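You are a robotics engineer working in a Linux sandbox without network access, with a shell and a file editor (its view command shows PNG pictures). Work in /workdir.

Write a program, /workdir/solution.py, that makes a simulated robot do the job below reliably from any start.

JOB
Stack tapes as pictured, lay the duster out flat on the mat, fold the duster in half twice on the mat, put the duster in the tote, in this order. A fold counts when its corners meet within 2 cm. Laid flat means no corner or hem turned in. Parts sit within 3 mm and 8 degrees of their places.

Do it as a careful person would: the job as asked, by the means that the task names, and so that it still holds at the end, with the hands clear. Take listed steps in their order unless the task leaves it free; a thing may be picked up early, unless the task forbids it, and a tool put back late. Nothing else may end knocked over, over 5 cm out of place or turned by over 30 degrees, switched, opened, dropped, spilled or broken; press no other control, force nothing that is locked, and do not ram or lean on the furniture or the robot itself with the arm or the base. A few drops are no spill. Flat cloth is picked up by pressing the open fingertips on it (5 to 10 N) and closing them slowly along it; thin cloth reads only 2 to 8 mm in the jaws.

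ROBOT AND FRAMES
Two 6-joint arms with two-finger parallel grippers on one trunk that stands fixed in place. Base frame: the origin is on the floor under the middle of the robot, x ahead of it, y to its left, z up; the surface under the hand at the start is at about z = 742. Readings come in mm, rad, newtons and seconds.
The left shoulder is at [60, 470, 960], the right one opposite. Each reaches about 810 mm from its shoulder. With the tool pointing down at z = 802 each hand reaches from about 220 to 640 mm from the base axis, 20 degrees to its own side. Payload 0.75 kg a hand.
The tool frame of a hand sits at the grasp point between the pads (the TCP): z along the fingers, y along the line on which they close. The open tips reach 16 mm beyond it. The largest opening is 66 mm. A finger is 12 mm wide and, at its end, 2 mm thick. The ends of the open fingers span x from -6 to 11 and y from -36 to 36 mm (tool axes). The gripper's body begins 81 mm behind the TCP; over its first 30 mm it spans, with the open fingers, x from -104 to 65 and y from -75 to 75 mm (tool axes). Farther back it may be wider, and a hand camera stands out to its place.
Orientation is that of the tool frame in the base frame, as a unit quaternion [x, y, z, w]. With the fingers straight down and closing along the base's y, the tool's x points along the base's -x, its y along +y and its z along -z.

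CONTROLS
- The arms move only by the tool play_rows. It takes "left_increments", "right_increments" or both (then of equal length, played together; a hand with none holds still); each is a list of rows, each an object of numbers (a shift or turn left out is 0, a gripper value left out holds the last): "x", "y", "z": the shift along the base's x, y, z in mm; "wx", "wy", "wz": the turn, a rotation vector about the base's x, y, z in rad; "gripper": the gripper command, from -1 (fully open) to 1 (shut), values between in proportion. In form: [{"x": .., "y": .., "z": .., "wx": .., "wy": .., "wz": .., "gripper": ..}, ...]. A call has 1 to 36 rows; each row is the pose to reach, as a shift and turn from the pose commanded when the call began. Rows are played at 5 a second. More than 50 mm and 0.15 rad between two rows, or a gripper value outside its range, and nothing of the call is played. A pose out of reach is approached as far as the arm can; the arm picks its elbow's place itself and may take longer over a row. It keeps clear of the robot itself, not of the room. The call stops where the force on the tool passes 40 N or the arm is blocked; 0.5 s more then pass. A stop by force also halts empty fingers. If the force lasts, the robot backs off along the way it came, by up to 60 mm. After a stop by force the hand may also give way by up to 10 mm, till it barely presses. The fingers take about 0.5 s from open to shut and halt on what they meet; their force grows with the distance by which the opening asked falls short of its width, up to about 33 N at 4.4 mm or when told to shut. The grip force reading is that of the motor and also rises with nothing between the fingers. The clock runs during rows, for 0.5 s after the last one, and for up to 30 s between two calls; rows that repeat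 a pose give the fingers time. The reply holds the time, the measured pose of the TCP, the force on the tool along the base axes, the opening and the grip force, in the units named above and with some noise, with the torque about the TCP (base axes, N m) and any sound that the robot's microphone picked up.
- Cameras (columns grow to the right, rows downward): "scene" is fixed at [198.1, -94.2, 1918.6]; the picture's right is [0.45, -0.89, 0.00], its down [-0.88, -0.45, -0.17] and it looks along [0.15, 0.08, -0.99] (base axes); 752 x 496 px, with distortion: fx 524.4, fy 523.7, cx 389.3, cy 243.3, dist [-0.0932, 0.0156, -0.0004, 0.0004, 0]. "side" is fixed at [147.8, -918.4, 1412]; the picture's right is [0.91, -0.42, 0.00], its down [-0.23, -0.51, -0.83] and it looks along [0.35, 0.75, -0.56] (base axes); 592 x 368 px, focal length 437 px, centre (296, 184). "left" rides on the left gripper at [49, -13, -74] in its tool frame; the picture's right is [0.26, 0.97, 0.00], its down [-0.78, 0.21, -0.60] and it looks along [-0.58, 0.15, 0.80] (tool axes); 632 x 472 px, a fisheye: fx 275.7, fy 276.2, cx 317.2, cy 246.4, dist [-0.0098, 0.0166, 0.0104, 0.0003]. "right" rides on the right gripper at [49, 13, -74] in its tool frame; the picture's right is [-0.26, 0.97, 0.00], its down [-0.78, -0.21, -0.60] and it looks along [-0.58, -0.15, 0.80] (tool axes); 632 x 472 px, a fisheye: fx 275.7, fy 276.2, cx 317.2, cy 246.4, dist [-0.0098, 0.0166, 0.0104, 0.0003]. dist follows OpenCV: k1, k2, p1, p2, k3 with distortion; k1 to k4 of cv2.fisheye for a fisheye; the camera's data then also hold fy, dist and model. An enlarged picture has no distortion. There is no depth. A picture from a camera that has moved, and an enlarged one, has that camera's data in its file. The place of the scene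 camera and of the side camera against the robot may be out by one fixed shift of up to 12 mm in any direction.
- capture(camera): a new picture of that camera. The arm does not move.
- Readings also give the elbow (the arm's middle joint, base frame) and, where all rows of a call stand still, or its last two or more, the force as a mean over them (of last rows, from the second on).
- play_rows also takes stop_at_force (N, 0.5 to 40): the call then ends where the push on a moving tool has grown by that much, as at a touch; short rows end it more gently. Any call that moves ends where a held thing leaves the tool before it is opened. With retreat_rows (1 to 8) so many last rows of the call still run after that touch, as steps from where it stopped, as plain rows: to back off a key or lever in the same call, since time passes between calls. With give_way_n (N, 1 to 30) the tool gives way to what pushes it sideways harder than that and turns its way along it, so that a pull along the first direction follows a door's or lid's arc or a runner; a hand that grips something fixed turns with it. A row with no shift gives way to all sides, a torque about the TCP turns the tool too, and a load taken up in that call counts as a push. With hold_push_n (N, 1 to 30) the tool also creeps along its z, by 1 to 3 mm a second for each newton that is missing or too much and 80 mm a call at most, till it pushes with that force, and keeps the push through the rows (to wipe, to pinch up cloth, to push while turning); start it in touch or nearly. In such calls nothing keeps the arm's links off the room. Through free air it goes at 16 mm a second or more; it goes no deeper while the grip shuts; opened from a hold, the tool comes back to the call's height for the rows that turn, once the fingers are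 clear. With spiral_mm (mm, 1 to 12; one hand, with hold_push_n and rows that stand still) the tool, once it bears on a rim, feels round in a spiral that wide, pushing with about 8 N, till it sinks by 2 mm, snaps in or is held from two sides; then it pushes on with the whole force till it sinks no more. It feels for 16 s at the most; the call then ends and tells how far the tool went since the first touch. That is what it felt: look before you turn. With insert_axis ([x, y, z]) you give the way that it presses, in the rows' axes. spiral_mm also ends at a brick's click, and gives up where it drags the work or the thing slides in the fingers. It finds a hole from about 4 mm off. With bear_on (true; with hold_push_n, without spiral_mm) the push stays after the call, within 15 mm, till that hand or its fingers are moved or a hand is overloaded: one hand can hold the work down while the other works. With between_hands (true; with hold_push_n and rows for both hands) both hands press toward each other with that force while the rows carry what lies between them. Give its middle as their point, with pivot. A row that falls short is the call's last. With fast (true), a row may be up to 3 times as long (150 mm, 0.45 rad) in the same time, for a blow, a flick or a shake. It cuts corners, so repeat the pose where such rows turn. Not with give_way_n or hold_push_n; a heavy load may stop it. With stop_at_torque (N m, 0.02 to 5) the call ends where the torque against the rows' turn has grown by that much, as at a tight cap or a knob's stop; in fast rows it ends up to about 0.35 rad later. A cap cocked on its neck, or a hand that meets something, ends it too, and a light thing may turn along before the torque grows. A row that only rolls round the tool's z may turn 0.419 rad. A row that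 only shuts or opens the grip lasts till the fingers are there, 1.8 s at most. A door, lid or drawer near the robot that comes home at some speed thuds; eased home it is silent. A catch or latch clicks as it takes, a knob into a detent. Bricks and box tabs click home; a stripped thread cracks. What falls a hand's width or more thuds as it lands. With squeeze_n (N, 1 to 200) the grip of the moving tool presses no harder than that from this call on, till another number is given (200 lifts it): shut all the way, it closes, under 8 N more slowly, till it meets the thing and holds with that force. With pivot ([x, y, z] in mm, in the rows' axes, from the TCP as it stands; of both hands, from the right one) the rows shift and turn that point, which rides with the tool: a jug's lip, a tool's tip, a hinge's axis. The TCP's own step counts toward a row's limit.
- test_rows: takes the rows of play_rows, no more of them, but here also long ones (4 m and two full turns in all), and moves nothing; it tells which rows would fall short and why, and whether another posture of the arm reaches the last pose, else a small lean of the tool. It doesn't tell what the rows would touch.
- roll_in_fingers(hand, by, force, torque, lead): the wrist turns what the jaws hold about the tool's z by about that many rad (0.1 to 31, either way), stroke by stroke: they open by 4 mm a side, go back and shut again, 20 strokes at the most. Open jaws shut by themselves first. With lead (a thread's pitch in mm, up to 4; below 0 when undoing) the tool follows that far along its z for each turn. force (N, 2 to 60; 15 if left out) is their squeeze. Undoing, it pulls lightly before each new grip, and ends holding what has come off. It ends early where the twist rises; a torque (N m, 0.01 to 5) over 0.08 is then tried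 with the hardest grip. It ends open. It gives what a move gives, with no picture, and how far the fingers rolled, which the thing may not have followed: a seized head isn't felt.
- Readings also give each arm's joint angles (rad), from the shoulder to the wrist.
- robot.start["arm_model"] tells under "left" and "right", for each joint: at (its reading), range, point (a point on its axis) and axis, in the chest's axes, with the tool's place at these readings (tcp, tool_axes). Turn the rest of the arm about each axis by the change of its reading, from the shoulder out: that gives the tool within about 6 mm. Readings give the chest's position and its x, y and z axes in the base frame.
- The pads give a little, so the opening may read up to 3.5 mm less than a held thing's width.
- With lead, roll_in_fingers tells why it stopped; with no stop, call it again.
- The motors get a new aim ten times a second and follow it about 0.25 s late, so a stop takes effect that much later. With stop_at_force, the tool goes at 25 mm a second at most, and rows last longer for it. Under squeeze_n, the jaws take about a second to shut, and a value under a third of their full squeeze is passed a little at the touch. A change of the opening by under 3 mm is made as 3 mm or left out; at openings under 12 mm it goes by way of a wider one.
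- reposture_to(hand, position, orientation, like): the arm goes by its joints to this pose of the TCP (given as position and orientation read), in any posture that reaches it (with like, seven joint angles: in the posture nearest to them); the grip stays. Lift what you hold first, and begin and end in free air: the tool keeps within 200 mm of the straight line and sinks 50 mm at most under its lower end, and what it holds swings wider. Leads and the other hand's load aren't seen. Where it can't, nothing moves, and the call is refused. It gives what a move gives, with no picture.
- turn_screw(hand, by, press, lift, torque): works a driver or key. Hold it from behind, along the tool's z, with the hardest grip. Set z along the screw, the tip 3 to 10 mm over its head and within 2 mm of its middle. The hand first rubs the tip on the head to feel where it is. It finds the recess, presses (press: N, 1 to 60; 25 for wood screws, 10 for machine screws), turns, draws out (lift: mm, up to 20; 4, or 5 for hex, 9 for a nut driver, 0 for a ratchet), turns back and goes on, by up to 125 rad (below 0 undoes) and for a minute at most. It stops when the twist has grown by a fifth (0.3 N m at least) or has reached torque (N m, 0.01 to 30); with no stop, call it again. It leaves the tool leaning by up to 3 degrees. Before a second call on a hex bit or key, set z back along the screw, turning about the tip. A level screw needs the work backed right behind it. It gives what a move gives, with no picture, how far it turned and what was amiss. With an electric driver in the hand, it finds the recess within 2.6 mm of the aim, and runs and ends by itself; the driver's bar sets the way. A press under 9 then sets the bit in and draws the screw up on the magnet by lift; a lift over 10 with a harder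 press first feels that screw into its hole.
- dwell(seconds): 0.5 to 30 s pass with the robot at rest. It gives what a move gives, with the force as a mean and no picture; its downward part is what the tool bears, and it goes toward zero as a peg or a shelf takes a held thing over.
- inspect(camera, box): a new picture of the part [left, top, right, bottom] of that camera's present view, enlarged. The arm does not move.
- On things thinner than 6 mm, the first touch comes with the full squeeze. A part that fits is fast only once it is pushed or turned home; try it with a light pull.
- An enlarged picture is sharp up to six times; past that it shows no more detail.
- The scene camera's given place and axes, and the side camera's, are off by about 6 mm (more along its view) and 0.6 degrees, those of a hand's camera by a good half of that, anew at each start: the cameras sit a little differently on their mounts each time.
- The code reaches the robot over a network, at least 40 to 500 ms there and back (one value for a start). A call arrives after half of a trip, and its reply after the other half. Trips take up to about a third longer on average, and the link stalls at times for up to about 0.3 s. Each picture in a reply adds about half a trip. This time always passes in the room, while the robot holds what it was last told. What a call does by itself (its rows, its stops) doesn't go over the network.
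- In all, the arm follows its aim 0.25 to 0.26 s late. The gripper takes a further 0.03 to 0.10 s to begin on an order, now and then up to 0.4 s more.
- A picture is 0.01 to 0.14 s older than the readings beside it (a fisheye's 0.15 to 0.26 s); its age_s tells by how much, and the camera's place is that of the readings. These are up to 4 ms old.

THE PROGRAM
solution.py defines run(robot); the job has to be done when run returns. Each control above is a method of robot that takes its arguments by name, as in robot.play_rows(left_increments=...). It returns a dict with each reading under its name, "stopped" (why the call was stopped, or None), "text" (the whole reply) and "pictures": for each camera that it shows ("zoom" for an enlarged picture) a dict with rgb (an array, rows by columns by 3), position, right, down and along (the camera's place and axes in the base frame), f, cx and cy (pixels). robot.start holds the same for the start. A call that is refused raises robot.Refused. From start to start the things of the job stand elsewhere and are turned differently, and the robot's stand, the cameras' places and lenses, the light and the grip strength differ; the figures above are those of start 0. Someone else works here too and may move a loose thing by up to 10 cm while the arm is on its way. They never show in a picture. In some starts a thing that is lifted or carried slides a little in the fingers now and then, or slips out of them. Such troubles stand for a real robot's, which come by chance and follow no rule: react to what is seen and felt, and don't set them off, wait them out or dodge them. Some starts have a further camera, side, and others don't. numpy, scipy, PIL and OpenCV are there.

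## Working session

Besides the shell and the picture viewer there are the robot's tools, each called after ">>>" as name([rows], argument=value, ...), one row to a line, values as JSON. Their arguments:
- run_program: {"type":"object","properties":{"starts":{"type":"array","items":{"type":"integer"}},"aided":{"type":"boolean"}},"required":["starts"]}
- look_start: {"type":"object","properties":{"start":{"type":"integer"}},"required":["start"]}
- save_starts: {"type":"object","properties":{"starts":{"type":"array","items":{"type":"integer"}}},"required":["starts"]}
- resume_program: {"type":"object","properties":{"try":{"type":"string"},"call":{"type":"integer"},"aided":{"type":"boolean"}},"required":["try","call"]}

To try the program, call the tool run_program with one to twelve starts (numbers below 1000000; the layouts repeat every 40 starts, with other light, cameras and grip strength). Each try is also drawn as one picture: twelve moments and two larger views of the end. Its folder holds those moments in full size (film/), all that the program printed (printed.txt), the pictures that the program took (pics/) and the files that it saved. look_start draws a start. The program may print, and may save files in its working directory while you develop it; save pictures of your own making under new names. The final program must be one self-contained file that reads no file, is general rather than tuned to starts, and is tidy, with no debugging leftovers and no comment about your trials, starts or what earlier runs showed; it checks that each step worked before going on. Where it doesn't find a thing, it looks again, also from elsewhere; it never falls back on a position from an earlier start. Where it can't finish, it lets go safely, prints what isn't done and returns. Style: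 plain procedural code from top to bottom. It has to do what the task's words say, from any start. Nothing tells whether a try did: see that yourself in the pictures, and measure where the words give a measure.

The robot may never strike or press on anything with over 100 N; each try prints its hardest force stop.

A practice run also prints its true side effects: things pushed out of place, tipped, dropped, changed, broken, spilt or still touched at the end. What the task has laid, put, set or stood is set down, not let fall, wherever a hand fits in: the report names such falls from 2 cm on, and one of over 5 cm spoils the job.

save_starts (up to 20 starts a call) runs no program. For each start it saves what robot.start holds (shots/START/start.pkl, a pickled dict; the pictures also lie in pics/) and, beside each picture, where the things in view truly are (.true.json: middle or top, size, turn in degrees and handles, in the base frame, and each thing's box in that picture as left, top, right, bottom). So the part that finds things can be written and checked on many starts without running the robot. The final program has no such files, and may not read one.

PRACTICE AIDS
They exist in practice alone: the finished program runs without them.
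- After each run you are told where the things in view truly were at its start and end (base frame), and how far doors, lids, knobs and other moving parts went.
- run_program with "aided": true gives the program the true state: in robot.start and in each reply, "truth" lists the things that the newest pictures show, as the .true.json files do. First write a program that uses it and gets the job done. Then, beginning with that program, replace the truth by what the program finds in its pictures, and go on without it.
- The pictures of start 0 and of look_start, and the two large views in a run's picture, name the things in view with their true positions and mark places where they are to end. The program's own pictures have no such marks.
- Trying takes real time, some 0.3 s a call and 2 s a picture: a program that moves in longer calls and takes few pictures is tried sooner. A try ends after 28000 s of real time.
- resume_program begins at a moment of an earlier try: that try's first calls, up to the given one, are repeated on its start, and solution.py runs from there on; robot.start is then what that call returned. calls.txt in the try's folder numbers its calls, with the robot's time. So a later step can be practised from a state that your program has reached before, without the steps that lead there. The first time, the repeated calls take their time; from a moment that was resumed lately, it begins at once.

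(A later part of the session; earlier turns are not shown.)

```bash
cd /workdir && cat src/g_grip.py src/h_spread.py
```

```text
# ---------------------------------------------------------------- taking hold of the duster

def clear_of_body(pose):
    """Whether the gripper keeps clear of the plate on which the arms stand."""
    points = pose[0] + GRIPPER_HULL @ pose[1].T
    return not ((points[:, 0] < BODY_FRONT_X + 18) & (points[:, 2] < BODY_TOP_Z + 12)).any()


def nearest():
    """The least x on the mat at which a hem can be taken, clear of the robot's body and of the mat's rim."""
    return max(-154, BODY_FRONT_X + 105 - state["mat"][0][0])


def spot_at(outline, index, freedom=0.8):
    """A place just inside the outline, the bearing that leads inward there, and how far a grip may turn from it."""
    point, before, after = (outline[(index + step) % len(outline)] for step in (0, -28, 28))
    inward = unit(unit(before - point) + unit(after - point) + 0.5 * across(unit(after - before)))
    return point + (17 if freedom > 0.6 else 10) * inward, bearing(inward), freedom


def plan_grip(hand, outline, spot, wanted=None, top_only=False):
    """The best way for the hand to take the cloth at a spot: (cost, place, rotation, inward direction), or None.

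    The fingers straddle the edge and take every layer; with top_only both stand on the cloth and take one."""
    anchor, middle, freedom = spot
    polygon, options = outline.astype(np.float32), []
    for angle in middle + np.linspace(-freedom, freedom, 9):
        way = heading(angle)
        depth = next((d for d in range(40) if cv2.pointPolygonTest(polygon, tuple(anchor - d * way), False) < 0), 40)
        place = anchor + (GRIP_SPAN / 2 + (5 if top_only else -GRIP_MARGIN) - depth) * way
        yaw = outward(hand, place) + wrap(angle + np.pi / 2 - outward(hand, place), np.pi)
        lean = least_lean(hand, at(place, MAT_Z), yaw, most=0.72, spare=12)
        on_table = from_mat(place)[0] > -MAT_HALF[0] - 5
        if lean is not None and on_table and clear_of_body(tip_pose(at(place, MAT_Z), turn(at(-0.08 * across(way), 0)) @ tool(yaw, lean))):
            options.append((lean + 0.4 * abs(wrap(angle - (middle if wanted is None else wanted))), place, tool(yaw, lean), way))
    return min(options, key=lambda option: option[0]) if options else None


def holds_cloth(hands):
    return all(1.0 < grip_width(hand) < 20 for hand in hands)


def roll_of(hand):
    """The slope of the line between the two fingertips."""
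    return np.arcsin(where(hand)[1][2, 1])


def press(rolls, push, rows=3):
    """Press the fingertips on the cloth at these slopes; returns each hand's slope and height."""
    paths = {}
    for hand, roll in rolls.items():
        place, rotation = aimed(hand)
        axis = unit(np.cross(rotation[:, 1], UP))
        paths[hand] = [tip_pose(place + rotation @ TIP, turn(np.clip(roll - roll_of(hand), -0.14, 0.14) * axis) @ rotation)] * rows
    play(paths, hold_push_n=push, insert_axis=[0, 0, -1])
    return {hand: np.array([roll_of(hand), tip(hand)[2]]) for hand in rolls}


def bed_fingers(hands, push=7.0):
    """Rock the pressing hands to find the slope at which they sink lowest, where both fingertips bear."""
    rolls = {hand: 0.0 for hand in hands}
    press(rolls, push, 7)
    for _ in range(2):
        up, down = (press({hand: rolls[hand] + rock for hand in hands}, push) for rock in (0.065, -0.065))
        shifts = {hand: (up[hand][0] + down[hand][0]) / 2 - (up[hand][1] - down[hand][1]) / grip_width(hand) - rolls[hand] for hand in hands}
        rolls = {hand: rolls[hand] + np.clip(shifts[hand], -0.07, 0.07) for hand in hands}
        note('bed', {h: (np.degrees([up[h][0], down[h][0], rolls[h]]).round(1).tolist(), round(float(up[h][1]), 2), round(float(down[h][1]), 2)) for h in hands})  # DEV
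        if max(map(abs, shifts.values())) < 0.04:
            break
    for _ in range(3):
        press(rolls, push)
        if max(abs(roll_of(hand) - rolls[hand]) for hand in hands) < 0.01:
            break


def hover(grips):
    """Bring the open fingertips over their places (hand: (xy, rotation))."""
    routes = {}
    for hand, (xy, rotation) in grips.items():
        above = at(xy - 90 * rotation[:2, 2], MAT_Z + 150)
        routes[hand] = [leaning(hand, above, rotation), leaning(hand, at(xy, MAT_Z + 60), rotation)]
    return move(routes, rest=1, widths={hand: GRIP_SPAN for hand in grips})


def touch_down(grips):
    """Lower the fingertips onto their places (hand: (xy, rotation)) and bed them; tells whether they got there."""
    for height in (32, 15, 1):
        for hand in grips:
            trust_reading(hand)
        if not move({hand: [tip_pose(at(xy, MAT_Z + height), rotation)] for hand, (xy, rotation) in grips.items()}, step=12):
            return False
    for hand in grips: show(hand, 'near %s' % (tip(hand) - at(grips[hand][0], MAT_Z)))  # DEV
    bed_fingers(grips)
    return True


def shut_and_lift(hands):
    """Shut the fingers and raise the hands clear; tells whether every hand has the cloth."""
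    set_grip({hand: 0.0 for hand in hands}, 1)
    move({hand: [leaning(hand, aimed(hand)[0] + aimed(hand)[1] @ TIP + 45 * UP, aimed(hand)[1])] for hand in hands}, step=12, rest=1)
    for hand in hands:
        trust_reading(hand)
        show(hand, 'lifted')  # DEV
    return holds_cloth(hands)


def pinch_up(hands):
    """Close the pressing fingers slowly, which gathers the top layer, and lift."""
    openings = np.linspace(GRIP_SPAN - 4, 12, 5)
    for first in range(0, 5, 2):
        if play({hand: [aimed(hand)] * (5 - first) for hand in hands}, {hand: openings[first:] for hand in hands}):
            break
    for hand in hands: show(hand, 'pinched')  # DEV
    return shut_and_lift(hands)


def outer_finger(hand, way):
    """The tip of the finger that lies against the direction way."""
    closing = where(hand)[1][:, 1]
    return tip(hand) - np.sign(closing[:2] @ way) * grip_width(hand) / 2 * closing


def sweep_up(inward):
    """While one finger pins the cloth, the other sweeps up every layer of its edge (hand: direction into the cloth); then lift."""
    starts = {hand: (outer_finger(hand, way), where(hand)[1]) for hand, way in inward.items()}
    trace = {hand: [] for hand in inward}  # DEV
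    for share in np.arange(1, 7) / 6:
        opening, paths = GRIP_SPAN + share * (12 - GRIP_SPAN), {}
        for hand, way in inward.items():
            start, rotation = starts[hand]
            rolled = turn(at(-0.15 * share * across(way), 0)) @ rotation
            outer = at(start[:2] + share * (GRIP_SPAN - 8) * way, outer_finger(hand, way)[2])
            paths[hand] = [tip_pose(outer + np.sign(rolled[:2, 1] @ way) * opening / 2 * rolled[:, 1], rolled)] * 3
        play(paths, {hand: opening for hand in inward}, hold_push_n=4, insert_axis=[0, 0, -1])
        for hand, way in inward.items(): d = outer_finger(hand, way) - starts[hand][0]; trace[hand].append('%.0f/%.1f' % (d[:2] @ way, d[2]))  # DEV
    note('swept', trace)  # DEV
    return shut_and_lift(inward)


def take(plans, all_layers=False):
    """Carry out planned grips (hand: plan); tells whether every hand has the cloth."""
    grips = {hand: plan[1:3] for hand, plan in plans.items()}
    note('take', {h: (from_mat(p[1]).round().tolist(), round(float(np.degrees(bearing(p[3])))), round(float(norm(tilt_of(p[2]))), 2)) for h, p in plans.items()}, 'all' * bool(all_layers))  # DEV
    held = hover(grips) and touch_down(grips) and (sweep_up({hand: plan[3] for hand, plan in plans.items()}) if all_layers else pinch_up(plans))
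    state["missed"] = [] if held else state["missed"] + [plan[1] for plan in plans.values()]
    return held


def hand_yaw(hand):
    """The hand's yaw, counted from its arm's bearing so that it tells how far the wrist is wound."""
    place, rotation = aimed(hand)
    return outward(hand, place) + wrap(yaw_of(rotation) - outward(hand, place))


def carry(routes, yaws, step=25.0, rest=0):
    """Take the fingertips through points (hand: list), turning the hands evenly to yaws; tells whether they still hold."""
    poses = {}
    for hand, points in routes.items():
        start = hand_yaw(hand)
        poses[hand] = []
        for point, share in zip(points, np.arange(1, len(points) + 1) / len(points)):
            twist = np.clip(start + share * (yaws[hand] - start) - outward(hand, point), -2.6, 2.6)
            poses[hand].append(reaching(hand, point, outward(hand, point) + twist))
    move(poses, step, rest)
    return holds_cloth(routes)


def release(hands=HANDS):
    """Open the fingers slowly and draw the hands back, up and apart."""
    openings = np.linspace(14, 30, 3)
    play({hand: [aimed(hand)] * len(openings) for hand in hands}, {hand: openings for hand in hands})
    routes = {}
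    for hand in hands:
        place, rotation = aimed(hand)
        point = place + rotation @ TIP
        away = 45 * unit((point - tip(OTHER[hand]))[:2]) * (len(hands) > 1)
        routes[hand] = [leaning(hand, point + 60 * UP, rotation), leaning(hand, point + at(away - 70 * rotation[:2, 2], 130), rotation)]
    move(routes, 20)


def give_up(hands=HANDS):
    """Set down whatever the hands still hold and let go of it."""
    note('GIVE UP', {h: grip_width(h) for h in hands})  # DEV
    holding = [hand for hand in hands if 0.3 < grip_width(hand) < 20 and tip(hand)[2] > MAT_Z + 15]
    empty = [hand for hand in hands if hand not in holding]
    if empty:
        release(empty)
    if holding:
        park(empty)
        middle = np.mean([tip(hand) for hand in holding], axis=0)
        shift = at((on_mat(nearest() + 80, 0)[0], 0) - middle[:2], 0) * (middle[2] > MAT_Z + 100)
        carry({hand: [tip(hand) + shift, at(tip(hand) + shift, MAT_Z + 18)] for hand in holding}, {hand: hand_yaw(hand) for hand in holding})
        release(holding)
    return False


# ---------------------------------------------------------------- laying the duster flat

def hem_spot(outline, index):
    return spot_at(outline, index, 0.45)


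def first_plan(hand, outline, merit, least, spot=hem_spot, top_only=False):
    """The hand's grip at the best point of the outline that it reaches and whose merit passes least, or None."""
    for place in state["missed"]:
        merit = merit - 0.4 * (norm(outline - place) < 35)
    for index in 5 * np.argsort(-merit[::5]):
        if merit[index] < least:
            break
        plan = plan_grip(hand, outline, spot(outline, index), top_only=top_only)
        if plan:
            note('choose', hand, 'merit %.2f of %.2f' % (merit[index], merit.max()))  # DEV
            return plan
    return None


def loose_end(hand, outline, hems, top_only=False):
    """A grip on a bare hem beside a corner, or else at the end that sticks out most; or None."""
    square = np.exp(-((angles_along(outline, 16) - 1.65) / 0.4) ** 2)
    corner = square * np.sqrt(np.roll(hems, 20) * np.roll(hems, -20))
    beside = np.max([np.roll(corner, sense * step) for sense in (-1, 1) for step in range(INSET - 6, INSET + 3)], axis=0)
    out = norm(outline - outline.mean(0))
    return (first_plan(hand, outline, np.sqrt(hems * beside) * (0.5 + out / 400), 0.3, top_only=top_only)
            or first_plan(hand, outline, out / 200 + 0.25 * square, -1, spot_at, top_only))


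def fetch(plan):
    """The right hand draws the duster to where the left one reaches it."""
    if not take({"right": plan}):
        return give_up(["right"])
    goal = at((on_mat(nearest() + 55, 0)[0], 90), MAT_Z + 10)
    carry({"right": [tip("right") + 160 * UP, goal + 160 * UP, goal]}, {"right": outward("right", goal)})
    release(["right"])


def trail_left(yaw):
    """The left hand hangs the duster up and trails it down leftward, which lays its lowest part bare."""
    start = at((on_mat(nearest() + 60, 0)[0], max(-140, on_mat(0, -185)[1])), MAT_Z + 420)
    end = at(start[:2] + (0, 550), MAT_Z + 22)
    top = at(tip("left")[:2] + 0.45 * (start - tip("left"))[:2], MAT_Z + 460)
    if not carry({"left": line(tip("left"), top, 4) + line(top, start, 4)}, {"left": yaw}, 35, 5):
        return False
    bend = start + (0, 130, -45)
    return carry({"left": line(start, bend, 2) + line(bend, end, 6)}, {"left": yaw}, 25, 1)


def open_out(plan):
    """Hold the duster by two hems and trail it down doubled askew, which lays a whole hem bare."""
    if not take({"left": plan}):
        return give_up(["left"])
    yaws = sorted((0.0, -2.7), key=lambda yaw: abs(yaw - hand_yaw("left"))) + [-1.3]
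    for yaw, least in zip(yaws, (0.45, 0.35, 0.15)):
        if not trail_left(yaw):
            return give_up(["left"])
        DEV['tag'] = 'T%.1f' % yaw  # DEV
        pic, outline = see_duster(["right"])
        DEV['tag'] = ''  # DEV
        apart = norm(outline - tip("left")[:2])
        note('tail %.0f' % apart.max())  # DEV
        if apart.max() < 0.9 * DUSTER_SIDE:
            break
        merit = hem_likeness(pic, outline) * np.interp(apart, (180, 250, 350, 410), (0, 1, 1, 0.35))
        second = first_plan("right", outline, merit, least)
        if second and take({"right": second}):
            return spread(False, True)
        if second:
            give_up(["right"])
            park(["right"])
    release(["left"])


def pull(hand):
    """The force across the arm's plane, where the joints' friction hardly shows."""
    force = np.array(state["reading"].get(hand + "_mean force", state["reading"][hand + "_wrist_force"]))
    return -SIDE[hand] * force[:2] @ across(heading(outward(hand, tip(hand))))


def carry_both(stops, span, yaws, step=25.0, rest=0):
    """Take the hands, span apart across the mat, through stops (x and y on the mat, height)."""
    return carry({hand: [at(on_mat(x, y + SIDE[hand] * span / 2), MAT_Z + height) for x, y, height in stops] for hand in HANDS},
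                 yaws, step, rest)


def spread(by_hem, away):
    """Lift the duster with both hands, draw it taut and trail it down over the mat, toward the robot or away from it."""
    held = (tip("left") - tip("right"))[:2]
    middle, span = (tip("left") + tip("right"))[:2] / 2, norm(held) - 6
    swing = wrap(state["mat"][1] + np.pi / 2 - bearing(held))
    yaws = {hand: hand_yaw(hand) + swing for hand in HANDS}
    free = DUSTER_SIDE - 20
    side = np.clip(-state["mat"][0][1], -12, 12) if by_hem else max(25, 20 - state["mat"][0][1])
    high = on_mat(-60, side)
    routes = {hand: [at(middle + share ** 2 * (high - middle) + SIDE[hand] * span / 2 * heading(bearing(held) + swing * share ** 2),
                        MAT_Z + (free + 30) * min(1, 1.3 * share)) for share in np.linspace(0.15, 1, 7)] for hand in HANDS}
    if not carry(routes, yaws, 30, 3):
        return give_up()
    while span < 1.45 * DUSTER_SIDE and pull("left") + pull("right") < 2.5 and holds_cloth(HANDS):
        note('  span', round(span), round(norm(tip('left') - tip('right')), 1), 'pull %.1f %.1f' % (pull('left'), pull('right')), grip_width('left'), grip_width('right'))  # DEV
        span += 9
        carry_both([(-60, side, free + 30)], span, yaws, 30, 2)
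    span = norm(tip("left") - tip("right")) - 3
    note('taut', round(span), 'away', away, 'swing %.2f' % swing, 'pull %.1f %.1f' % (pull('left'), pull('right')))  # DEV
    near = nearest() + TAB
    if away:
        end = near + min(DUSTER_SIDE, DUSTER_SIDE ** 2 / (span + INSET)) - 2 * TAB
        approach = [(-222, side, free + 30), (-222, side, end - near - 10)]
        trail = [(-120, side, end - near - 35), (end - 25, side, 32)]
    else:
        end = near
        approach = [(205, side, free + 30), (195, side, free + 8)]
        trail = [(85, side, free - 25), (end + 25, side, 32)]
    if not carry_both(approach, span, yaws, 25, 3):
        return give_up()
    for hand in HANDS:
        trust_reading(hand, 0.5)
    carry_both(trail, span, yaws, 22)
    for hand in HANDS:
        trust_reading(hand)
    carry_both([(end, side, 14)], span, yaws, 12, 1)
    for hand in HANDS: show(hand, 'down %s' % from_mat(tip(hand)))  # DEV
    release()


def hem_grips(outline, hems, favour):
    """Grips for both hands, far apart on one straight hem, or None; favour is the best way for the hem to face."""
    count, options, plans = len(outline), [], {}
    crooked = abs(angles_along(outline, INSET + 6) - np.pi)
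    for first in range(0, count, 5):
        for last in np.arange(first + 170, first + 280, 5) % count:
            hem = stretch(outline, first, last)
            length, likeness = norm(hem[-1] - hem[0]), stretch(hems, first, last).mean()
            if 0.9 * len(hem) < length < DUSTER_SIDE - 2 * INSET + 6 and likeness > 0.38 and bulge(hem) < 24:
                facing = -across(unit(hem[-1] - hem[0])) @ favour
                merit = length / 200 + likeness + 0.3 * (hems[first] + hems[last]) + 0.15 * facing - 1.5 * (np.maximum(crooked[[first, last]], 0.3) ** 2).sum()
                options.append((merit, first, last))
    for merit, first, last in sorted(options, reverse=True):
        if merit < 1.4:
            break
        for ends in ((first, last), (last, first)):
            if abs(wrap(bearing(outline[ends[0]] - outline[ends[1]]) - np.pi / 2)) < 1.9:
                for hand, index in zip(HANDS, ends):
                    if (hand, index) not in plans:
                        plans[hand, index] = plan_grip(hand, outline, hem_spot(outline, index))
                if all(plans[key] for key in zip(HANDS, ends)):
                    note('hem merit %.2f of %.2f' % (merit, max(options)[0]), 'length %.0f' % norm(outline[first] - outline[last]), 'like %.2f' % stretch(hems, first, last).mean())  # DEV
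                    return {hand: plans[hand, index] for hand, index in zip(HANDS, ends)}
    note('no hem', max(options, default=None))  # DEV
    return None


def lay_flat():
    """Open the duster step by step until it lies flat on the mat; its outline."""
    rounds, spreads, touch_ups = 0, 0, 0
    for _ in range(DEV.get('steps', 24)):
        pic, outline = see_duster()
        if lies_flat(outline, 9 + 1.5 * touch_ups):
            return outline
        hems, nearly = hem_likeness(pic, outline), openness(outline) > 0.85
        plans = spreads < (7 if nearly else 3) and hem_grips(outline, hems, heading(np.pi))
        note('ACTION', 'hem' if plans else 'open')  # DEV
        if plans:
            spreads, touch_ups = spreads + 1, touch_ups + nearly
            if take(plans):
                spread(True, (outline.mean(0) - tip("right")[:2]) @ across((tip("left") - tip("right"))[:2]) > 0)
            else:
                give_up()
            continue
        rounds, spreads = rounds + 1, 0
        plan = loose_end("left", outline, hems, rounds % 4 == 0)
        if plan:
            open_out(plan)
        elif loose_end("right", outline, hems):
            fetch(loose_end("right", outline, hems))
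        else:
            break
    raise Unfinished("the duster could not be laid flat")
```

```bash
cd /workdir && cat src/i_fold.py src/dev.py full.py
```

```text
# ---------------------------------------------------------------- folding

def corner_in(pic, guess, out, side, z=MAT_Z + 3):
    """Where a picture shows the corner that is expected at guess, with edges facing out and side; or None."""
    outline = cloth_outline(pic, guess - 15 * (out + side), 70, z, 1000)
    if outline is None:
        return None
    local = (outline - guess) @ np.array([out, side]).T
    inside = local[local.sum(1).argmax()] - local
    edges = [local[(abs(inside[:, 1 - i] - 14) < 7) & (inside[:, i] < 25), i] for i in (0, 1)]
    if min(map(len, edges)) == 0:
        return None
    return guess + edges[0].max() * out + edges[1].max() * side


def hem_yaw(ends):
    """The bearing across a hem with these ends (hand: place), the left hand's end being on the left."""
    return bearing(ends["left"] - ends["right"]) - np.pi / 2


def see_corners(guesses, sense, tolerance):
    """Each hand looks at its corner of a hem that faces along its yaw (sense 1) or against it; the corners, or None."""
    way, corners = heading(hem_yaw(guesses)), {}
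    for hand in HANDS:
        pic = look(hand)
        corners[hand] = corner_in(pic, guesses[hand], sense * way, SIDE[hand] * across(way))
        keep_pic('p_' + hand, pic); note('corner', hand, None if corners[hand] is None else (corners[hand] - guesses[hand]) @ np.array([way, across(way)]).T)  # DEV
        if corners[hand] is None or norm(corners[hand] - guesses[hand]) > tolerance:
            return None
    return corners


def hem_rotation(hand, yaw):
    """The hand's rotation on a hem: closing across it, and leaning along it so that the wrists keep apart."""
    return tool(yaw - SIDE[hand] * np.pi / 2, state["hem"]["lean"][hand])


def hem_points(corners, ahead):
    """Where the hands hold a hem with these corners, moved ahead along its yaw."""
    way = heading(hem_yaw(corners))
    return {hand: corners[hand] + ahead * way - SIDE[hand] * state["hem"]["inset"][hand] * across(way) for hand in HANDS}


def hem_at(middle, yaw):
    """The corners of the held hem when it has this middle and yaw."""
    return {hand: middle + SIDE[hand] * state["hem"]["length"] / 2 * across(heading(yaw)) for hand in HANDS}


def held_hem():
    """The middle of the held hem and the bearing across it."""
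    tips, insets = {hand: tip(hand)[:2] for hand in HANDS}, state["hem"]["inset"]
    yaw = hem_yaw(tips)
    return (tips["left"] + tips["right"] + (insets["left"] - insets["right"]) * across(heading(yaw))) / 2, yaw


def carry_hem(stops, step=18.0, rest=0):
    """Take the held hem through stops (corners, ahead, height); tells whether both hands still have it."""
    move({hand: [leaning(hand, at(hem_points(corners, ahead)[hand], MAT_Z + height), hem_rotation(hand, hem_yaw(corners)))
                 for corners, ahead, height in stops] for hand in HANDS}, step, rest)
    return holds_cloth(HANDS)


def take_hem(corners, insets, leans, all_layers):
    """Pick up the hem between these corners (hand: xy) with both hands; tells whether they have it."""
    state["hem"] = dict(inset=insets, lean=leans, length=norm(corners["left"] - corners["right"]) - 4)

    def grips():
        return {hand: (xy, hem_rotation(hand, hem_yaw(corners))) for hand, xy in hem_points(corners, GRIP_SPAN / 2 - GRIP_MARGIN).items()}

    corners = hover(grips()) and see_corners(corners, -1, 18)
    if not corners or not touch_down(grips()):
        return False
    keep_state('bed')  # DEV
    corners = see_corners(corners, -1, 9) or corners
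    way = heading(hem_yaw(corners))
    state["hem"]["inset"] = {hand: SIDE[hand] * (corners[hand] - tip(hand)[:2]) @ across(way) for hand in HANDS}
    state["hem"]["depth"] = {hand: (tip(hand)[:2] - corners[hand]) @ way + GRIP_SPAN / 2 for hand in HANDS}
    note('hold', {h: (round(float(state['hem']['depth'][h]), 1), round(float(state['hem']['inset'][h]), 1)) for h in HANDS})  # DEV
    state["hem"]["corners"] = corners
    return sweep_up({hand: way for hand in HANDS}) if all_layers else pinch_up(HANDS)


def lay_on(guesses, sense, tab, left_share):
    """Bring the held hem down, tab short of the one with corners near guesses, along its yaw (sense 1) or against it.

    left_share is the weight of the left corner against the right one in lining the hems up."""
    if not carry_hem([(guesses, -(tab + 75) * sense, 78)], rest=2):
        return give_up()
    corners = see_corners(guesses, sense, 70) or guesses
    yaw = hem_yaw(corners)
    middle = corners["right"] + left_share * (corners["left"] - corners["right"])
    corners = hem_at(middle + (0.5 - left_share) * state["hem"]["length"] * across(heading(yaw)), yaw)
    keep_state('mid'); tc('mid')  # DEV
    for distance, height in ((tab + 28, 42), (tab + 11, 25), (tab, 15)):
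        for hand in HANDS:
            trust_reading(hand)
        carry_hem([(corners, -distance * sense, height)], 12, 1)
    for hand in HANDS: show(hand, 'low %s' % ((tip(hand) - at(hem_points(corners, -tab * sense)[hand], MAT_Z + 15)) @ turn(hem_yaw(corners) * UP))); snap(hand, 'low' + hand)  # DEV
    keep_state('low')  # DEV
    return holds_cloth(HANDS) or give_up()


def shifted(hand, by, height):
    """The hand's pose with the fingertips moved by a plane vector and set to a height over the mat."""
    place, rotation = aimed(hand)
    return tip_pose(at((place + rotation @ TIP)[:2] + by, MAT_Z + height), rotation)


def iron(hands, way):
    """One finger of each shut hand pins the cloth while the other strokes it flat in the direction way."""
    play({hand: [aimed(hand)] * 5 for hand in hands}, hold_push_n=4, insert_axis=[0, 0, -1])
    starts = {hand: (tip(hand)[:2], where(hand)[1]) for hand in hands}
    for opening in np.arange(1, 6) * 12.8:
        paths = {hand: [tip_pose(at(start + opening / 2 * way, tip(hand)[2]), rotation)] * 3 for hand, (start, rotation) in starts.items()}
        play(paths, {hand: opening for hand in hands}, hold_push_n=4, insert_axis=[0, 0, -1])
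    move({hand: [shifted(hand, 0, 60)] for hand in hands}, 15)


def near_end(outline):
    """The two corners (hand: xy) of the outline's side that faces the robot."""
    corners = fit_box(outline)
    right, left = sorted(corners[np.argsort(from_mat(corners)[:, 0])[:2]], key=lambda corner: corner[1])
    return dict(left=left, right=right)


def fold_once(outline):
    """Hang the flat duster up by its near hem, turn it and lay it down doubled over, the crease toward the tote."""
    if not take_hem(near_end(outline), dict(left=INSET + 2, right=INSET + 2), dict(left=0.0, right=0.0), False):
        return give_up()
    keep_state('held')  # DEV
    start, start_yaw = held_hem()
    free, half, yaw = DUSTER_SIDE - 22, DUSTER_SIDE / 2, state["mat"][1] - np.pi / 2
    goal = on_mat(nearest() + half - 20, min(MAT_HALF[1] - 45, 130 - state["mat"][0][1]))
    run_up = np.clip(235 - goal[1], 40, 100)
    corners = hem_at(goal, yaw)
    rise = [(hem_at(start + share ** 2 * (goal - start), start_yaw + share ** 2 * (yaw - start_yaw)), -run_up * share ** 2,
             (free + 22) * min(1, 1.3 * share)) for share in np.linspace(0.15, 1, 7)]
    if not carry_hem(rise, 30, 5):
        return give_up()
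    for hand in HANDS:
        trust_reading(hand, 0.5)
        show(hand, 'top')  # DEV
    carry_hem([(corners, 12 - run_up, free + 8), (corners, 60, free - 28), (corners, 95, free - 45), (corners, half + 5, free - half)])
    for hand in HANDS:
        trust_reading(hand, 0.5)
        show(hand, 'turn')  # DEV
    if not lay_on(corners, -1, TAB, 0.5):
        return False
    release()
    return True


def fold_again(outline):
    """Draw the oblong nearer by its near end, then turn that end over onto the other."""
    if not take_hem(near_end(outline), dict(left=INSET - 2, right=8), dict(left=0.48, right=0.56), True):
        return give_up()
    keep_state('held'); tc('held')  # DEV
    start, yaw = held_hem()
    far = start + (max(on_mat(-10, 0)[0], BODY_FRONT_X + 280) - start[0]) / np.cos(yaw) * heading(yaw)
    corners = hem_at(far, yaw)
    if not carry_hem([(corners, ((start - far) @ heading(yaw) - 190) / 2, 115), (corners, -190, 170)], rest=1):
        return give_up()
    for hand in HANDS:
        trust_reading(hand, 0.5)
    carry_hem([(corners, -165, 145)])
    if not lay_on(corners, 1, state["hem"]["depth"]["left"] + 13, 1.0):
        return False
    way = heading(held_hem()[1])
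    play({hand: [aimed(hand)] * 3 for hand in HANDS}, {hand: [14, 20, 24] for hand in HANDS})
    move({hand: [shifted(hand, 0, 60)] for hand in HANDS}, 15)
    tc('released'); snap('left', 'a')  # DEV
    back = dict(left=14 * across(way) - 38 * way, right=-38 * way)
    move({hand: [shifted(hand, back[hand], height) for height in (60, 14)] for hand in HANDS}, 15, 1, {hand: 0 for hand in HANDS})
    iron(HANDS, way)
    tc('ironed'); snap('left', 'b')  # DEV
    release()
    return True


def is_folded(outline, length):
    """Whether the outline is a neat oblong of this length and half the duster's width."""
    corners = fit_box(outline)
    gaps, stray = box_misfit(outline, corners)
    excess = np.sort(sides_of(corners)) - np.repeat([DUSTER_SIDE / 2, length], 2)
    note('folded? open %.3f' % openness(outline), 'sides', sides_of(corners), 'gaps', gaps, 'stray %.1f' % stray, 'at', from_mat(corners).round().tolist())  # DEV
    return -20 < excess.min() and excess.max() < 20 and stray < 20


# ---------------------------------------------------------------- into the tote

def put_in_tote(outline):
    """Sweep up the folded duster's closed edge and draw it low over the rim into the tote."""
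    corners = fit_box(outline)
    near, far = sorted(corners[np.argsort(from_mat(corners)[:, 1])[:2]], key=lambda corner: corner[0])
    way = across(unit(far - near))
    plan = plan_grip("right", outline, ((near + far) / 2 + 10 * way, bearing(way), 0.15))
    if not plan or not take({"right": plan}, True):
        return give_up(["right"])
    keep_state('held'); tc('held')  # DEV
    yaws = {"right": hand_yaw("right") + wrap(state["tote"][1] + np.pi / 2 - bearing(way))}
    route = [at(plan[1] - 50 * way, MAT_Z + 75), at(tote_point(45, TOTE_HALF[1] + 70), MAT_Z + 100), at(tote_point(45, 60), MAT_Z + 100)]
    if not carry({"right": route}, yaws, 20, 1):
        return give_up(["right"])
    tc('rim')  # DEV
    for stops in (((-6, 90), (-33, 60), (-53, 30)), ((-63, 12),)):
        trust_reading("right")
        carry({"right": [at(tote_point(45, y), TOTE_FLOOR_Z + height) for y, height in stops]}, yaws, 12, 1)
    held = holds_cloth(["right"])
    release(["right"])
    return held


# ---------------------------------------------------------------- DEV ONLY
import time, pickle, sys, traceback, os
np.set_printoptions(suppress=True, linewidth=200, precision=1)
DEV = {'t0': time.time(), 'n': 0, 'truth': {}, 'log': None}
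def note(*a):
    if DEV['log'] is None: DEV['log'] = open('notes.txt', 'w')
    print('[%d %.0fs %.0fr]' % (DEV['n'], state['reading'].get('time_s', 0), time.time() - DEV['t0']), *a, file=DEV['log'], flush=True)
class Spy:
    def __init__(s, r): s.r = r; s.start = r.start; s.Refused = r.Refused
    def __getattr__(s, n):
        f = getattr(s.r, n)
        def g(**k):
            DEV['n'] += 1
            r = f(**k)
            for t in r.get('truth') or []:
                DEV['truth'][t['name'] + ('_box' if t['name'] == 'tote' and 'centre' in t else '')] = t
            if r.get('stopped'): note('stopped:', r['stopped'])
            extra = [l for l in r['text'].split('\n') if not l.startswith(('left_', 'right_', 'chest', 'time_s', 'taken', 'stopped')) and 'times; it' not in l and 'joints allow' not in l and 'stops so far' not in l]
            if extra: note('said:', ' | '.join(extra))
            return r
        return g
def show(hand, tag=''):
    r = state['reading']; p, R = where(hand); a = aimed(hand)
    note(tag, hand, 'tip', tip(hand), 'lag', p - a[0], np.degrees(turn_between(a[1], R)), 'F', r.get(hand + '_mean force', r[hand + '_wrist_force']), 'w', grip_width(hand), 'gf', r[hand + '_grip_force'])
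def true_to_world(p):
    m = DEV['truth']['mat']; p = np.array(p, float)
    return at(on_mat(*(p[:2] - m['top'][:2])), p[2])
def true_corners():
    return np.array([true_to_world(p) for p in DEV['truth']['duster']['own_corners']])
def keep(name, obj):
    pickle.dump(obj, open(name + '.pkl', 'wb'))
def keep_pic(name, pic, **k):
    q = {a: b for a, b in pic.items() if a != 'rgb'}; q['png'] = cv2.imencode('.png', pic['rgb'])[1]
    keep('%03d_%s' % (DEV['n'], name), dict(pic=q, truth=dict(DEV['truth']), mat=state.get('mat'), **k))
def keep_state(name='state'):
    st = {k: v for k, v in state.items() if k not in ('robot', 'reading', 'views', 'fingers')}
    st['views'] = {h: [{a: b for a, b in p.items() if a != 'rgb'} for p in state['views'][h]] for h in HANDS}
    st['fingers'] = {h: ({a: b for a, b in p.items() if a != 'rgb'}, e) for h, (p, e) in state['fingers'].items()}
    keep('%03d_%s' % (DEV['n'], name), (st, DEV['truth'], DEV['n']))
def load_state(robot, path):
    st, tr, n = pickle.load(open(path, 'rb')); state['missed'] = []; state.update(st); state['robot'] = robot; state['reading'] = robot.start; DEV['truth'] = tr; DEV['n'] = n
def cal_report():
    note('mat', state['mat'][0], np.degrees(state['mat'][1]), 'true', DEV['truth'].get('mat', {}).get('top'), 'scene', state['scene_pose'][0] - given_pose(state['scene'])[0], np.degrees(turn_between(given_pose(state['scene'])[1], state['scene_pose'][1])))
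    for h in HANDS:
        e = state['errors'][h]
        ms = [edge_misfit(p, p['edge'], hand_camera_pose(p, e)) for p in state['views'][h]]
        p, ed = state['fingers'][h]
        note(h, np.degrees(e[:9]), e[9:15], np.degrees(e[15:]), [(len(m), round(float(np.median(abs(m))), 2)) for m in ms], 'fing %.2f' % np.median(abs(edge_misfit(p, ed, mounted(camera_in_tool(p), e)))))


def guarded(f):
    def g(robot):
        try: f(Spy(robot))
        except Exception as e:
            note(traceback.format_exc()); print('EXC', repr(e), traceback.extract_tb(e.__traceback__)[-1][1:3])
    return g
def log_cloth(pic, outline):
    if 'duster' in DEV['truth']:
        keep_pic('cloth', pic, outline=outline, corners=true_corners(), tag=DEV.get('tag'))
        note('cloth open %.2f' % openness(outline), DEV['truth']['duster']['lies_open'], np.c_[from_mat(true_corners()), true_corners()[:, 2]].round().astype(int).tolist())
    else:
        keep_pic('cloth', pic, outline=outline, tag=DEV.get('tag')); note('cloth open %.2f' % openness(outline))
    keep_state()
def log_pinch(hand, grip):
    note('pinch', hand, from_mat(grip[0]), 'off', tip(hand) - at(grip[0], MAT_Z), 'lean %.2f' % norm(tilt_of(where(hand)[1])), 'w', grip_width(hand))
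def snap(hand, tag, box=(200, 70, 460, 270)):
    keep_pic('p_' + tag, dict(state['robot'].inspect(camera=hand, box=list(box))['pictures']['zoom']))
def named_corners(o):
    c = fit_box(o); m = from_mat(c) - from_mat(c).mean(0)
    return {k: c[np.argmax(m @ v)] for k, v in dict(nl=(-1, 1), nr=(-1, -1), fl=(1, 1), fr=(1, -1)).items()}
def probe(poses):
    args = {}
    for h, pose in poses.items():
        pose = as_read(h, pose); place, rot = state['aim'][h]
        args[h + '_increments'] = [dict(zip(("x", "y", "z", "wx", "wy", "wz"), np.r_[pose[0] - place, turn_between(rot, pose[1])].tolist()))]
    return state['robot'].r.test_rows(**args)['text'][:230].replace('\n', ' | ')
def short_end(o):
    c = fit_box(o); sides = [(c[k], c[k - 1]) for k in range(4) if norm(c[k] - c[k - 1]) < 230]
    a, b = min(sides, key=lambda s: s[0][0] + s[1][0])
    return dict(left=a, right=b) if a[1] > b[1] else dict(left=b, right=a)
def variant():
    p = '/workdir/tmp/variant'; k = int(open(p).read()); open(p, 'w').write(str(k + 1)); return k
def tc(tag=''):
    look('scene'); c = true_corners()
    note(tag, np.c_[from_mat(c), c[:, 2]].round().astype(int).tolist(), 'spread %.0f' % norm(c[:, None] - c[None]).max())
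def zoom_corners(tag):
    c = true_corners()
    done = []
    for p in c:
        if all(norm(p - q) > 60 for q in done):
            done.append(p); keep_pic('p_' + tag, look_closely(at(p, MAT_Z), 55), corners=c)
def pairs():
    c = true_corners(); m = np.c_[from_mat(c), c[:, 2]]
    k = min(([(0, 1), (3, 2)], [(0, 3), (1, 2)]), key=lambda ps: sum(norm(c[a] - c[b]) for a, b in ps))
    note('PAIRS', [((m[a] - m[b]).round().tolist(), round(float(norm(c[a] - c[b])))) for a, b in k], c[:, 2].tolist())
@guarded
def run(robot):
    DEV['steps'] = 8
    begin(robot); calibrate(); cal_report()
    for level in range(4): stack_tape(level)
    o = lay_flat(); tc('FLAT')
    note('fold1', fold_once(o)); o = see_duster()[1]; note('F1 ok', is_folded(o, DUSTER_SIDE)); tc('F1'); pairs(); zoom_corners('f1')
    note('fold2', fold_again(o)); o = see_duster()[1]; note('F2 ok', is_folded(o, DUSTER_SIDE / 2)); tc('F2'); zoom_corners('f2')
    see_tote(); note('tote', put_in_tote(o)); park(); o = see_duster()[1]; tc('END')
```

```bash
cd /workdir && cat src/e_tapes.py; cat seq.sh s.sh r.sh mk.sh
```

```text
# ---------------------------------------------------------------- seeing the tapes and the tote

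def colour_of(rgb):
    """A colour's name, by its hue, which glare does not change."""
    red, green, blue = rgb - rgb.min()
    if max(red, green, blue) < (0.38 if blue > max(red, green) else 0.17) * (rgb.max() + 20):
        return "black"
    return "blue" if blue > max(red, green) else "green" if green > 2 * red else "red" if red > 2.5 * green else "yellow"


def circle(centre, radius, rotation=np.eye(3), count=48):
    angles = np.linspace(0, 2 * np.pi, count, endpoint=False)
    return centre + radius * np.column_stack([np.cos(angles), np.sin(angles), 0 * angles]) @ rotation.T


def colour_around(pic, centre):
    """The colour of most of the face of a tape whose top has this centre."""
    pixels = project(pic, circle(centre, 23.5))
    colours = np.column_stack([sample(smooth(pic["rgb"][..., i], 1), pixels) for i in range(3)])
    names = [colour_of(rgb) for rgb in colours if np.isfinite(rgb).all()] or [None]
    return max(set(names), key=names.count)


def core_shade(colours):
    """Brightness in which a tape's cardboard core stands out from its face, whatever its colour."""
    return np.log(np.maximum(colours.min(-1), 0) + 15)


def peg_shade(colours):
    """Brightness in which the peg's top stands out from the chamfer round it."""
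    return 3 * np.log(np.maximum(colours[..., :2].mean(-1), 0) + 15)


def tape_evidence(shade_at):
    """Along one radius: a core brighter than the hole, and either brighter than the face or a rim further out."""
    hole, core, face, rim, beyond = (shade_at(radius) for radius in (13.9, 16.7, 19.5, 26.5, 31.5))
    return np.clip(core - hole, -0.3, 0.3) + np.clip(np.maximum(core - face, abs(rim - beyond) - abs(face - rim)), -0.3, 0.3)


def held_tape_evidence(shade_at):
    """Along one radius: a core brighter than the face, whatever shows through the hole."""
    return np.clip(2 * (shade_at(16.7) - shade_at(19.3)), -0.6, 0.6)


def peg_evidence(shade_at):
    """Along one radius: an even top, a darker chamfer and then something else."""
    middle, top, chamfer, beyond = (shade_at(radius) for radius in (7.5, 10.0, 12.7, 15.6))
    return 1.3 * np.clip(top - chamfer - abs(middle - top), -0.3, 0.3) + 0.7 * np.minimum(abs(beyond - chamfer), 0.3)


def find_rings(pic, shade, evidence, middle, half, z):
    """Centres of the round things on the level z near middle that give evidence all round, best first."""
    step, margin = 0.8, 42
    colours, origin = plan_view(pic, middle, np.add(half, margin * step), z, step)
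    values = shade(smooth(colours, 0.6))
    rows, columns = np.subtract(values.shape, 2 * margin)

    def shifted(offset):
        row, column = margin + np.round(offset / step).astype(int)
        return values[row:row + rows, column:column + columns]

    score = smooth(np.mean([evidence(lambda radius: shifted(radius * heading(angle)))
                            for angle in np.linspace(0, 2 * np.pi, 24, endpoint=False)], axis=0), 0.8)
    peaks = np.argwhere((score > 0.33) & (score == cv2.dilate(score, np.ones((51, 51), np.uint8))))
    if DEV.get('scores') is not None: DEV['scores'].append(np.sort(score[score == cv2.dilate(score, np.ones((51, 51), np.uint8))])[::-1][:6])  # DEV
    return [at(origin + step * (peak + margin), z) for peak in sorted(peaks, key=lambda peak: -score[tuple(peak)])]


def fit_ring(pic, shade, radius, centre, rotation, freedoms):
    """Refine the pose of a circle that is bright within; freedoms lists the shifts (0 to 2) and turns (3 to 5) to vary."""
    values = smooth(shade(pic["rgb"].astype(np.float32)), 1.0)

    def posed(free):
        change = np.zeros(6)
        change[freedoms] = free
        return centre + rotation @ change[:3], rotation @ turn(change[3:] / 20)

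    def contrast(free):
        place, axes = posed(free)
        inner, outer = (sample(values, project(pic, circle(place, radius + gap, axes))) for gap in (-0.6, 0.6))
        return np.nan_to_num(np.tanh(1.5 * (inner - outer))).mean()

    free = np.zeros(len(freedoms))
    for size in (2.0, 0.7):
        simplex = np.vstack([free, free + size * np.eye(len(free))])
        free = minimize(lambda v: -contrast(v), free, method="Nelder-Mead",
                        options=dict(initial_simplex=simplex, xatol=0.03, fatol=1e-4)).x
    return (*posed(free), contrast(free))


def find_tapes(pic, middle, half, z=MAT_Z + TAPE_HEIGHT - 1):
    """The centre of each tape's top, by colour."""
    tapes = {}
    for centre in find_rings(pic, core_shade, tape_evidence, middle, half, z):
        tapes.setdefault(colour_around(pic, centre), centre)
    return tapes


def find_tote(pic):
    """The tote's middle and the yaw of its long side, or None."""
    colours, origin = plan_view(pic, on_mat(0, -335), 330, TOTE_RIM_Z, 2.0)
    red, green, blue = np.moveaxis(colours, -1, 0)
    mask = ((blue - red > 0.3 * (blue + 15)) & (blue > green)).astype(np.uint8)
    mask = cv2.morphologyEx(mask, cv2.MORPH_OPEN, np.ones((2, 2), np.uint8))
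    for contour in cv2.findContours(mask, cv2.RETR_EXTERNAL, cv2.CHAIN_APPROX_SIMPLE)[0]:
        middle, size, angle = cv2.minAreaRect((origin + 2 * contour[:, 0, ::-1] - 1).astype(np.float32))
        if max(size) > 200 and DEV.get('scores') is not None: DEV['scores'].append(np.round(size))  # DEV
        if np.allclose(sorted(size)[::-1], 2 * TOTE_HALF, atol=22):
            return np.array(middle), wrap(np.radians(angle + 90 * (size[1] > size[0])), np.pi)
    return None


def tote_point(x, y):
    middle, yaw = state["tote"]
    return middle + x * heading(yaw) + y * across(heading(yaw))


def see_tote():
    """Clear the view and note where the tote stands now."""
    park()
    for pic in (lambda: look("scene"), lambda: look_closely(at(on_mat(0, -335), MAT_Z), 330), lambda: look("right")):
        state["tote"] = find_tote(pic())
        if state["tote"]:
            return
    raise Unfinished("the tote was not found")


def is_stacked(level):
    """Whether the tape of this level shows on the peg."""
    top = at(tote_point(-PEG_OFFSET, 0), TOTE_FLOOR_Z + (level + 1) * TAPE_HEIGHT)
    return colour_around(look_closely(top, 90), top) == TAPE_ORDER[level]


def see_tapes(colour):
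    """The loose tapes, searched for until the one of this colour is among them."""
    tapes = {}
    for camera, y in (("scene", 330), ("scene", -160), ("left", 350), ("left", 80), ("right", -100), ("right", -335)):
        middle = at(on_mat(0, y), MAT_Z)
        if camera in HANDS:
            move({camera: [reaching(camera, at(on_mat(0, y), 940))]}, step=45, rest=2)
        found = find_tapes(look(camera) if camera in HANDS else look_closely(middle, 330), middle, (220, 290))
        tapes.update({name: top for name, top in found.items() if norm(top[:2] - tote_point(-PEG_OFFSET, 0)) > 30})
        park()
        if colour in tapes:
            return tapes
    raise Unfinished("the %s tape was not found" % colour)


# ---------------------------------------------------------------- stacking the tapes

def handover_spot():
    """A place on the mat that both hands reach."""
    return np.array([on_mat(-130, 0)[0], state["shoulder"]["right"][1] + 455])


def tape_grip(hand, top, obstacles):
    """The rotation in which the hand can take the tape with most room for its fingers, or None."""
    obstacles = obstacles[norm(obstacles - top[:2]) > TAPE_RADIUS + 3]
    spot = at(handover_spot(), MAT_Z)
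    needed = least_lean(hand, spot, outward(hand, spot), spare=30) if hand == "left" else 0.0
    options = []
    for twist in np.linspace(-1.5, 1.5, 21):
        yaw = outward(hand, top) + twist
        lean = least_lean(hand, at(top, MAT_Z), yaw, most=0.6, spare=14)
        if lean is not None:
            room = min(norm(obstacles - top[:2] - side * 36 * across(heading(yaw))).min() for side in (-1, 1))
            options.append((max(0, 17 - room) + 2 * abs(twist) + 5 * lean, yaw, max(lean, needed)))
    return tool(*min(options)[1:]) if options else None


def obstacles_round(colour, tapes):
    """Points on the outline of everything that a finger should not land on."""
    walls = [(-160, -115), (160, -115), (160, 115), (-160, 115), (-160, -115), (-70, -115), (-70, 115)]
    parts = [line(tote_point(*a), tote_point(*b), 60) for a, b in zip(walls, walls[1:])]
    parts.append(circle(at(tote_point(-PEG_OFFSET, 0), 0), TAPE_RADIUS)[:, :2])
    parts += [circle(top, TAPE_RADIUS)[:, :2] for name, top in tapes.items() if name != colour]
    duster = cloth_outline(state["scene"], on_mat(0, 100), (260, 560))
    return np.vstack(parts + ([] if duster is None else [duster]))


def holds_tape(hand):
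    return 50 < grip_width(hand) < 61


def held_tape(hand):
    """The pose of the held tape's top."""
    place, rotation = where(hand)
    return place + rotation @ state["held"][0], rotation @ state["held"][1]


def note_held_tape(hand, top, axes):
    place, rotation = where(hand)
    state["held"] = rotation.T @ (top - place), rotation.T @ axes


def measure_held_tape(hand, pic):
    """See how the tape sits in the fingers now."""
    top, axes = held_tape(hand)
    guesses = [centre for drop in (0, 4, 8, 12, -4)
               for centre in find_rings(pic, core_shade, held_tape_evidence, top, 14, top[2] - drop)[:1]]
    fits = [fit_ring(pic, core_shade, CORE_RADIUS, centre, axes, [0, 1, 2, 4]) for centre in guesses]
    if fits:
        note_held_tape(hand, *max(fits, key=lambda fit: fit[2])[:2])
    note('held', hand, len(fits), state['held'][0], np.degrees(np.arcsin(state['held'][1][0, 2])).round(1), [round(float(f[2]), 2) for f in fits])  # DEV


def tape_pose(hand, xy, z):
    """The hand's pose that holds the tape level over xy with its underside at z."""
    rotation = turn(outward(hand, xy) * UP) @ state["held"][1].T
    return at(xy, z + TAPE_HEIGHT) - rotation @ state["held"][0], rotation


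def carry_tape(hand, stops, step=30.0, rest=0, **options):
    """Take the tape through stops (xy, underside); tells whether it is still held."""
    move({hand: [tape_pose(hand, *stop) for stop in stops]}, step, rest, **options)
    return holds_tape(hand)


def underside(hand):
    return held_tape(hand)[0][2] - TAPE_HEIGHT


def pick_tape(hand, colour, tapes):
    """Grip the tape across its rim; tells whether that worked."""
    for _ in range(4):
        top = tapes[colour]
        rotation = tape_grip(hand, top, obstacles_round(colour, tapes))
        if rotation is None:
            return False
        route = [reaching(hand, at(top, 860), yaw_of(rotation))] if tip(hand)[2] > 860 else []
        move({hand: route + [tip_pose(top + 42 * UP, rotation)]}, rest=1, widths={hand: OPENING})
        seen = find_tapes(look(hand), top, 130)
        note('pick', hand, colour, top, seen.get(colour), 'twist %.2f' % wrap(yaw_of(rotation) - outward(hand, top)), 'lean %.2f' % norm(tilt_of(rotation)))  # DEV
        if colour not in seen:
            return False
        tapes.update(seen)
        if norm(seen[colour] - top) < 10:
            break
    else:
        return False
    top = tapes[colour]
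    grip = at(top[:2] + 1.5 * heading(outward(hand, top)), top[2] - 15)
    trust_reading(hand)
    move({hand: [tip_pose(grip + 25 * UP, rotation)]}, step=12, rest=1)
    settle({hand: tip_pose(grip + 23 * UP, rotation)}, 2.0, 5.0, 2)
    trust_reading(hand)
    move({hand: [tip_pose(grip, rotation)]}, step=12, rest=1)
    show(hand, 'round tape %s' % grip)  # DEV
    if tip(hand)[2] > grip[2] + 6:
        return False
    set_grip({hand: 0.0}, 3)
    note_held_tape(hand, top, turn(yaw_of(rotation) * UP))
    return holds_tape(hand)


def lower_tape(hand, xy, z):
    """Lower the held tape until its underside rests at z; tells whether it got there."""
    for _ in range(3):
        state["aim"][hand][0][2] = read_pose(hand)[0][2]
        if not carry_tape(hand, [(xy, z - 1.5)], 10, 1, stop_at_force=20):
            return False
        show(hand, 'lowered %.1f' % (underside(hand) - z))  # DEV
        if underside(hand) < z + 3:
            return True
    return False


def hand_over_tape():
    """The left hand sets its tape down where the right one reaches it."""
    spot, here = handover_spot(), held_tape("left")[0][:2]
    if not carry_tape("left", [(here, MAT_Z + 50), ((spot[0], 0.7 * here[1] + 0.3 * spot[1]), MAT_Z + 42), (spot, MAT_Z + 30)], rest=1):
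        return False
    measure_held_tape("left", look("left"))
    return lower_tape("left", spot, MAT_Z) or holds_tape("left")


def find_peg():
    """With a tape in the right hand, look straight down on the peg; its place, or None."""
    rough = tote_point(-PEG_OFFSET, 0)
    view, here = rough + 45 * heading(outward("right", rough)), held_tape("right")[0][:2]
    beside = view + unit(here - view) * min(norm(here - view), 170)
    way = [(here, MAT_Z + 50), (beside, MAT_Z + 60)] if underside("right") < PEG_TOP_Z else []
    if not carry_tape("right", way + [(beside if way else here, PEG_TOP_Z + 35), (view, PEG_TOP_Z + 24)], rest=1):
        return None
    pic = look("right")
    measure_held_tape("right", pic)
    keep_pic('peg', pic)  # DEV
    for centre in find_rings(pic, peg_shade, peg_evidence, rough, 20, PEG_TOP_Z):
        return fit_ring(pic, peg_shade, PEG_TOP_RADIUS, centre, np.eye(3), [0, 1])[0][:2]
    return None


def thread_tape(level):
    """Slide the right hand's tape down the peg onto the stack; tells whether it got there."""
    for _ in range(4):
        peg = find_peg()
        note('peg', peg, tote_point(-PEG_OFFSET, 0))  # DEV
        if not holds_tape("right"):
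            return False
        if peg is None:
            carry_tape("right", [(on_mat(-100, -100), PEG_TOP_Z + 30)])
            state["tote"] = find_tote(look("scene")) or state["tote"]
            continue
        trust_reading("right")
        carry_tape("right", [(peg, PEG_TOP_Z + 12)], 20, 1)
        settle({"right": tape_pose("right", peg, PEG_TOP_Z + 7)}, 1.2, 4.0, 3)
        trust_reading("right")
        note('over peg', held_tape('right')[0] - at(peg, PEG_TOP_Z + 19))  # DEV
        if not carry_tape("right", [(peg, PEG_TOP_Z - 12)], 7, 1, stop_at_force=15):
            return False
        note('on peg', held_tape('right')[0] - at(peg, PEG_TOP_Z + 19)); show('right')  # DEV
        if underside("right") < PEG_TOP_Z - 7 and lower_tape("right", peg, TOTE_FLOOR_Z + level * TAPE_HEIGHT):
            return True
        carry_tape("right", [(held_tape("right")[0][:2], PEG_TOP_Z + 40)], 15)
    if holds_tape("right"):
        carry_tape("right", [(handover_spot(), PEG_TOP_Z + 30), (handover_spot(), MAT_Z + 25)])
        lower_tape("right", handover_spot(), MAT_Z)
    return False


def leave_tape(hand):
    """Open the hand and lift it straight off."""
    if grip_width(hand) < 62:
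        set_grip({hand: OPENING}, 2)
    here, yaw = tip(hand), yaw_of(aimed(hand)[1])
    move({hand: [raised(aimed(hand), 40), reaching(hand, at(here, max(here[2] + 40, 875)), yaw)]}, step=25)


def stack_tape(level):
    colour = TAPE_ORDER[level]
    for _ in range(8):
        see_tote()
        if is_stacked(level):
            return
        state["scene"] = look("scene")
        tapes = see_tapes(colour)
        top = tapes[colour]
        if least_lean("right", at(top, MAT_Z), outward("right", top), most=0.2, spare=8) is None:
            passed = pick_tape("left", colour, tapes) and hand_over_tape()
            leave_tape("left")
            if not passed:
                continue
            tapes[colour] = at(handover_spot(), MAT_Z + TAPE_HEIGHT)
            park()
        if pick_tape("right", colour, tapes):
            thread_tape(level)
        leave_tape("right")
    raise Unfinished("the %s tape could not be put on the peg" % colour)


#!/bin/bash
# seq.sh RUN : one line a start
for d in runs/$1_*; do echo -n "${d#runs/???_start}: "; grep -E "cloth open|ACTION|tail|taut|GIVE|stopped|FLAT|F1|F2|END|PAIRS" $d/notes.txt | sed -E -e 's/^\[([0-9]*)[^]]*\] /\1|/; s/([0-9]*)\|cloth open 0?([0-9.]*).*/\2@\1/; s/^[0-9]*\|//; s/ACTION //; s/taut ([0-9]*) away (.).*/S\1\2/; s/tail /t/; s/GIVE UP.*/GU/; s/stopped: stopped in row [0-9]* \((.)[a-z ]*\): (the held|.{12}).*/<\1 \2>/; s/PAIRS \[\(\[[^]]*\], ([0-9]*)\), \(\[[^]]*\], ([0-9]*).*/P\1,\2/; s/(FLAT|F1|F2|END) \[\[.*spread /\1:/; s/(F.) ok (.).*/\1\2/' | tr '\n' ' '; echo; done
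#!/bin/bash
# s.sh N COLS SIZE PATTERN : notes and pictures of the newest N runs
cd /workdir; date; ds=$(ls -d runs/* | tail -n $1)
for d in $ds; do echo $d; grep -E "${G:-VARI|hold|lifted| low|spread|corner|GIVE|stopped|behind|said|swept|PAIRS|Error}" $d/notes.txt | sed -e 's/^\[\([0-9]*\)[^]]*\]/\1/; s/ lag.*F \[/ F [/' | cut -c1-${CUT:-170}; done
python3 v.py $2 $3 $(for d in $ds; do ls $d/*.pkl | grep -E "$4" | head -n $2; done)
#!/bin/bash
# r.sh COLS SIZE [SKIP]: notes and pictures of the newest run
cd /workdir; d=$(ls -d runs/* | tail -n 1); echo $d
grep -v -e '  got' ${NOBED:+-e ' bed '} $d/notes.txt | cut -c1-${CUT:-190}; python3 v.py $1 $2 $(ls $d/*_{p_*,cloth}.pkl 2>/dev/null | sort | tail -n +${3:-1})
#!/bin/bash
cd /workdir; cat src/[a-z]_*.py src/dev.py ${1:-exp.py} > solution.py; python3 -m py_compile solution.py; date
```

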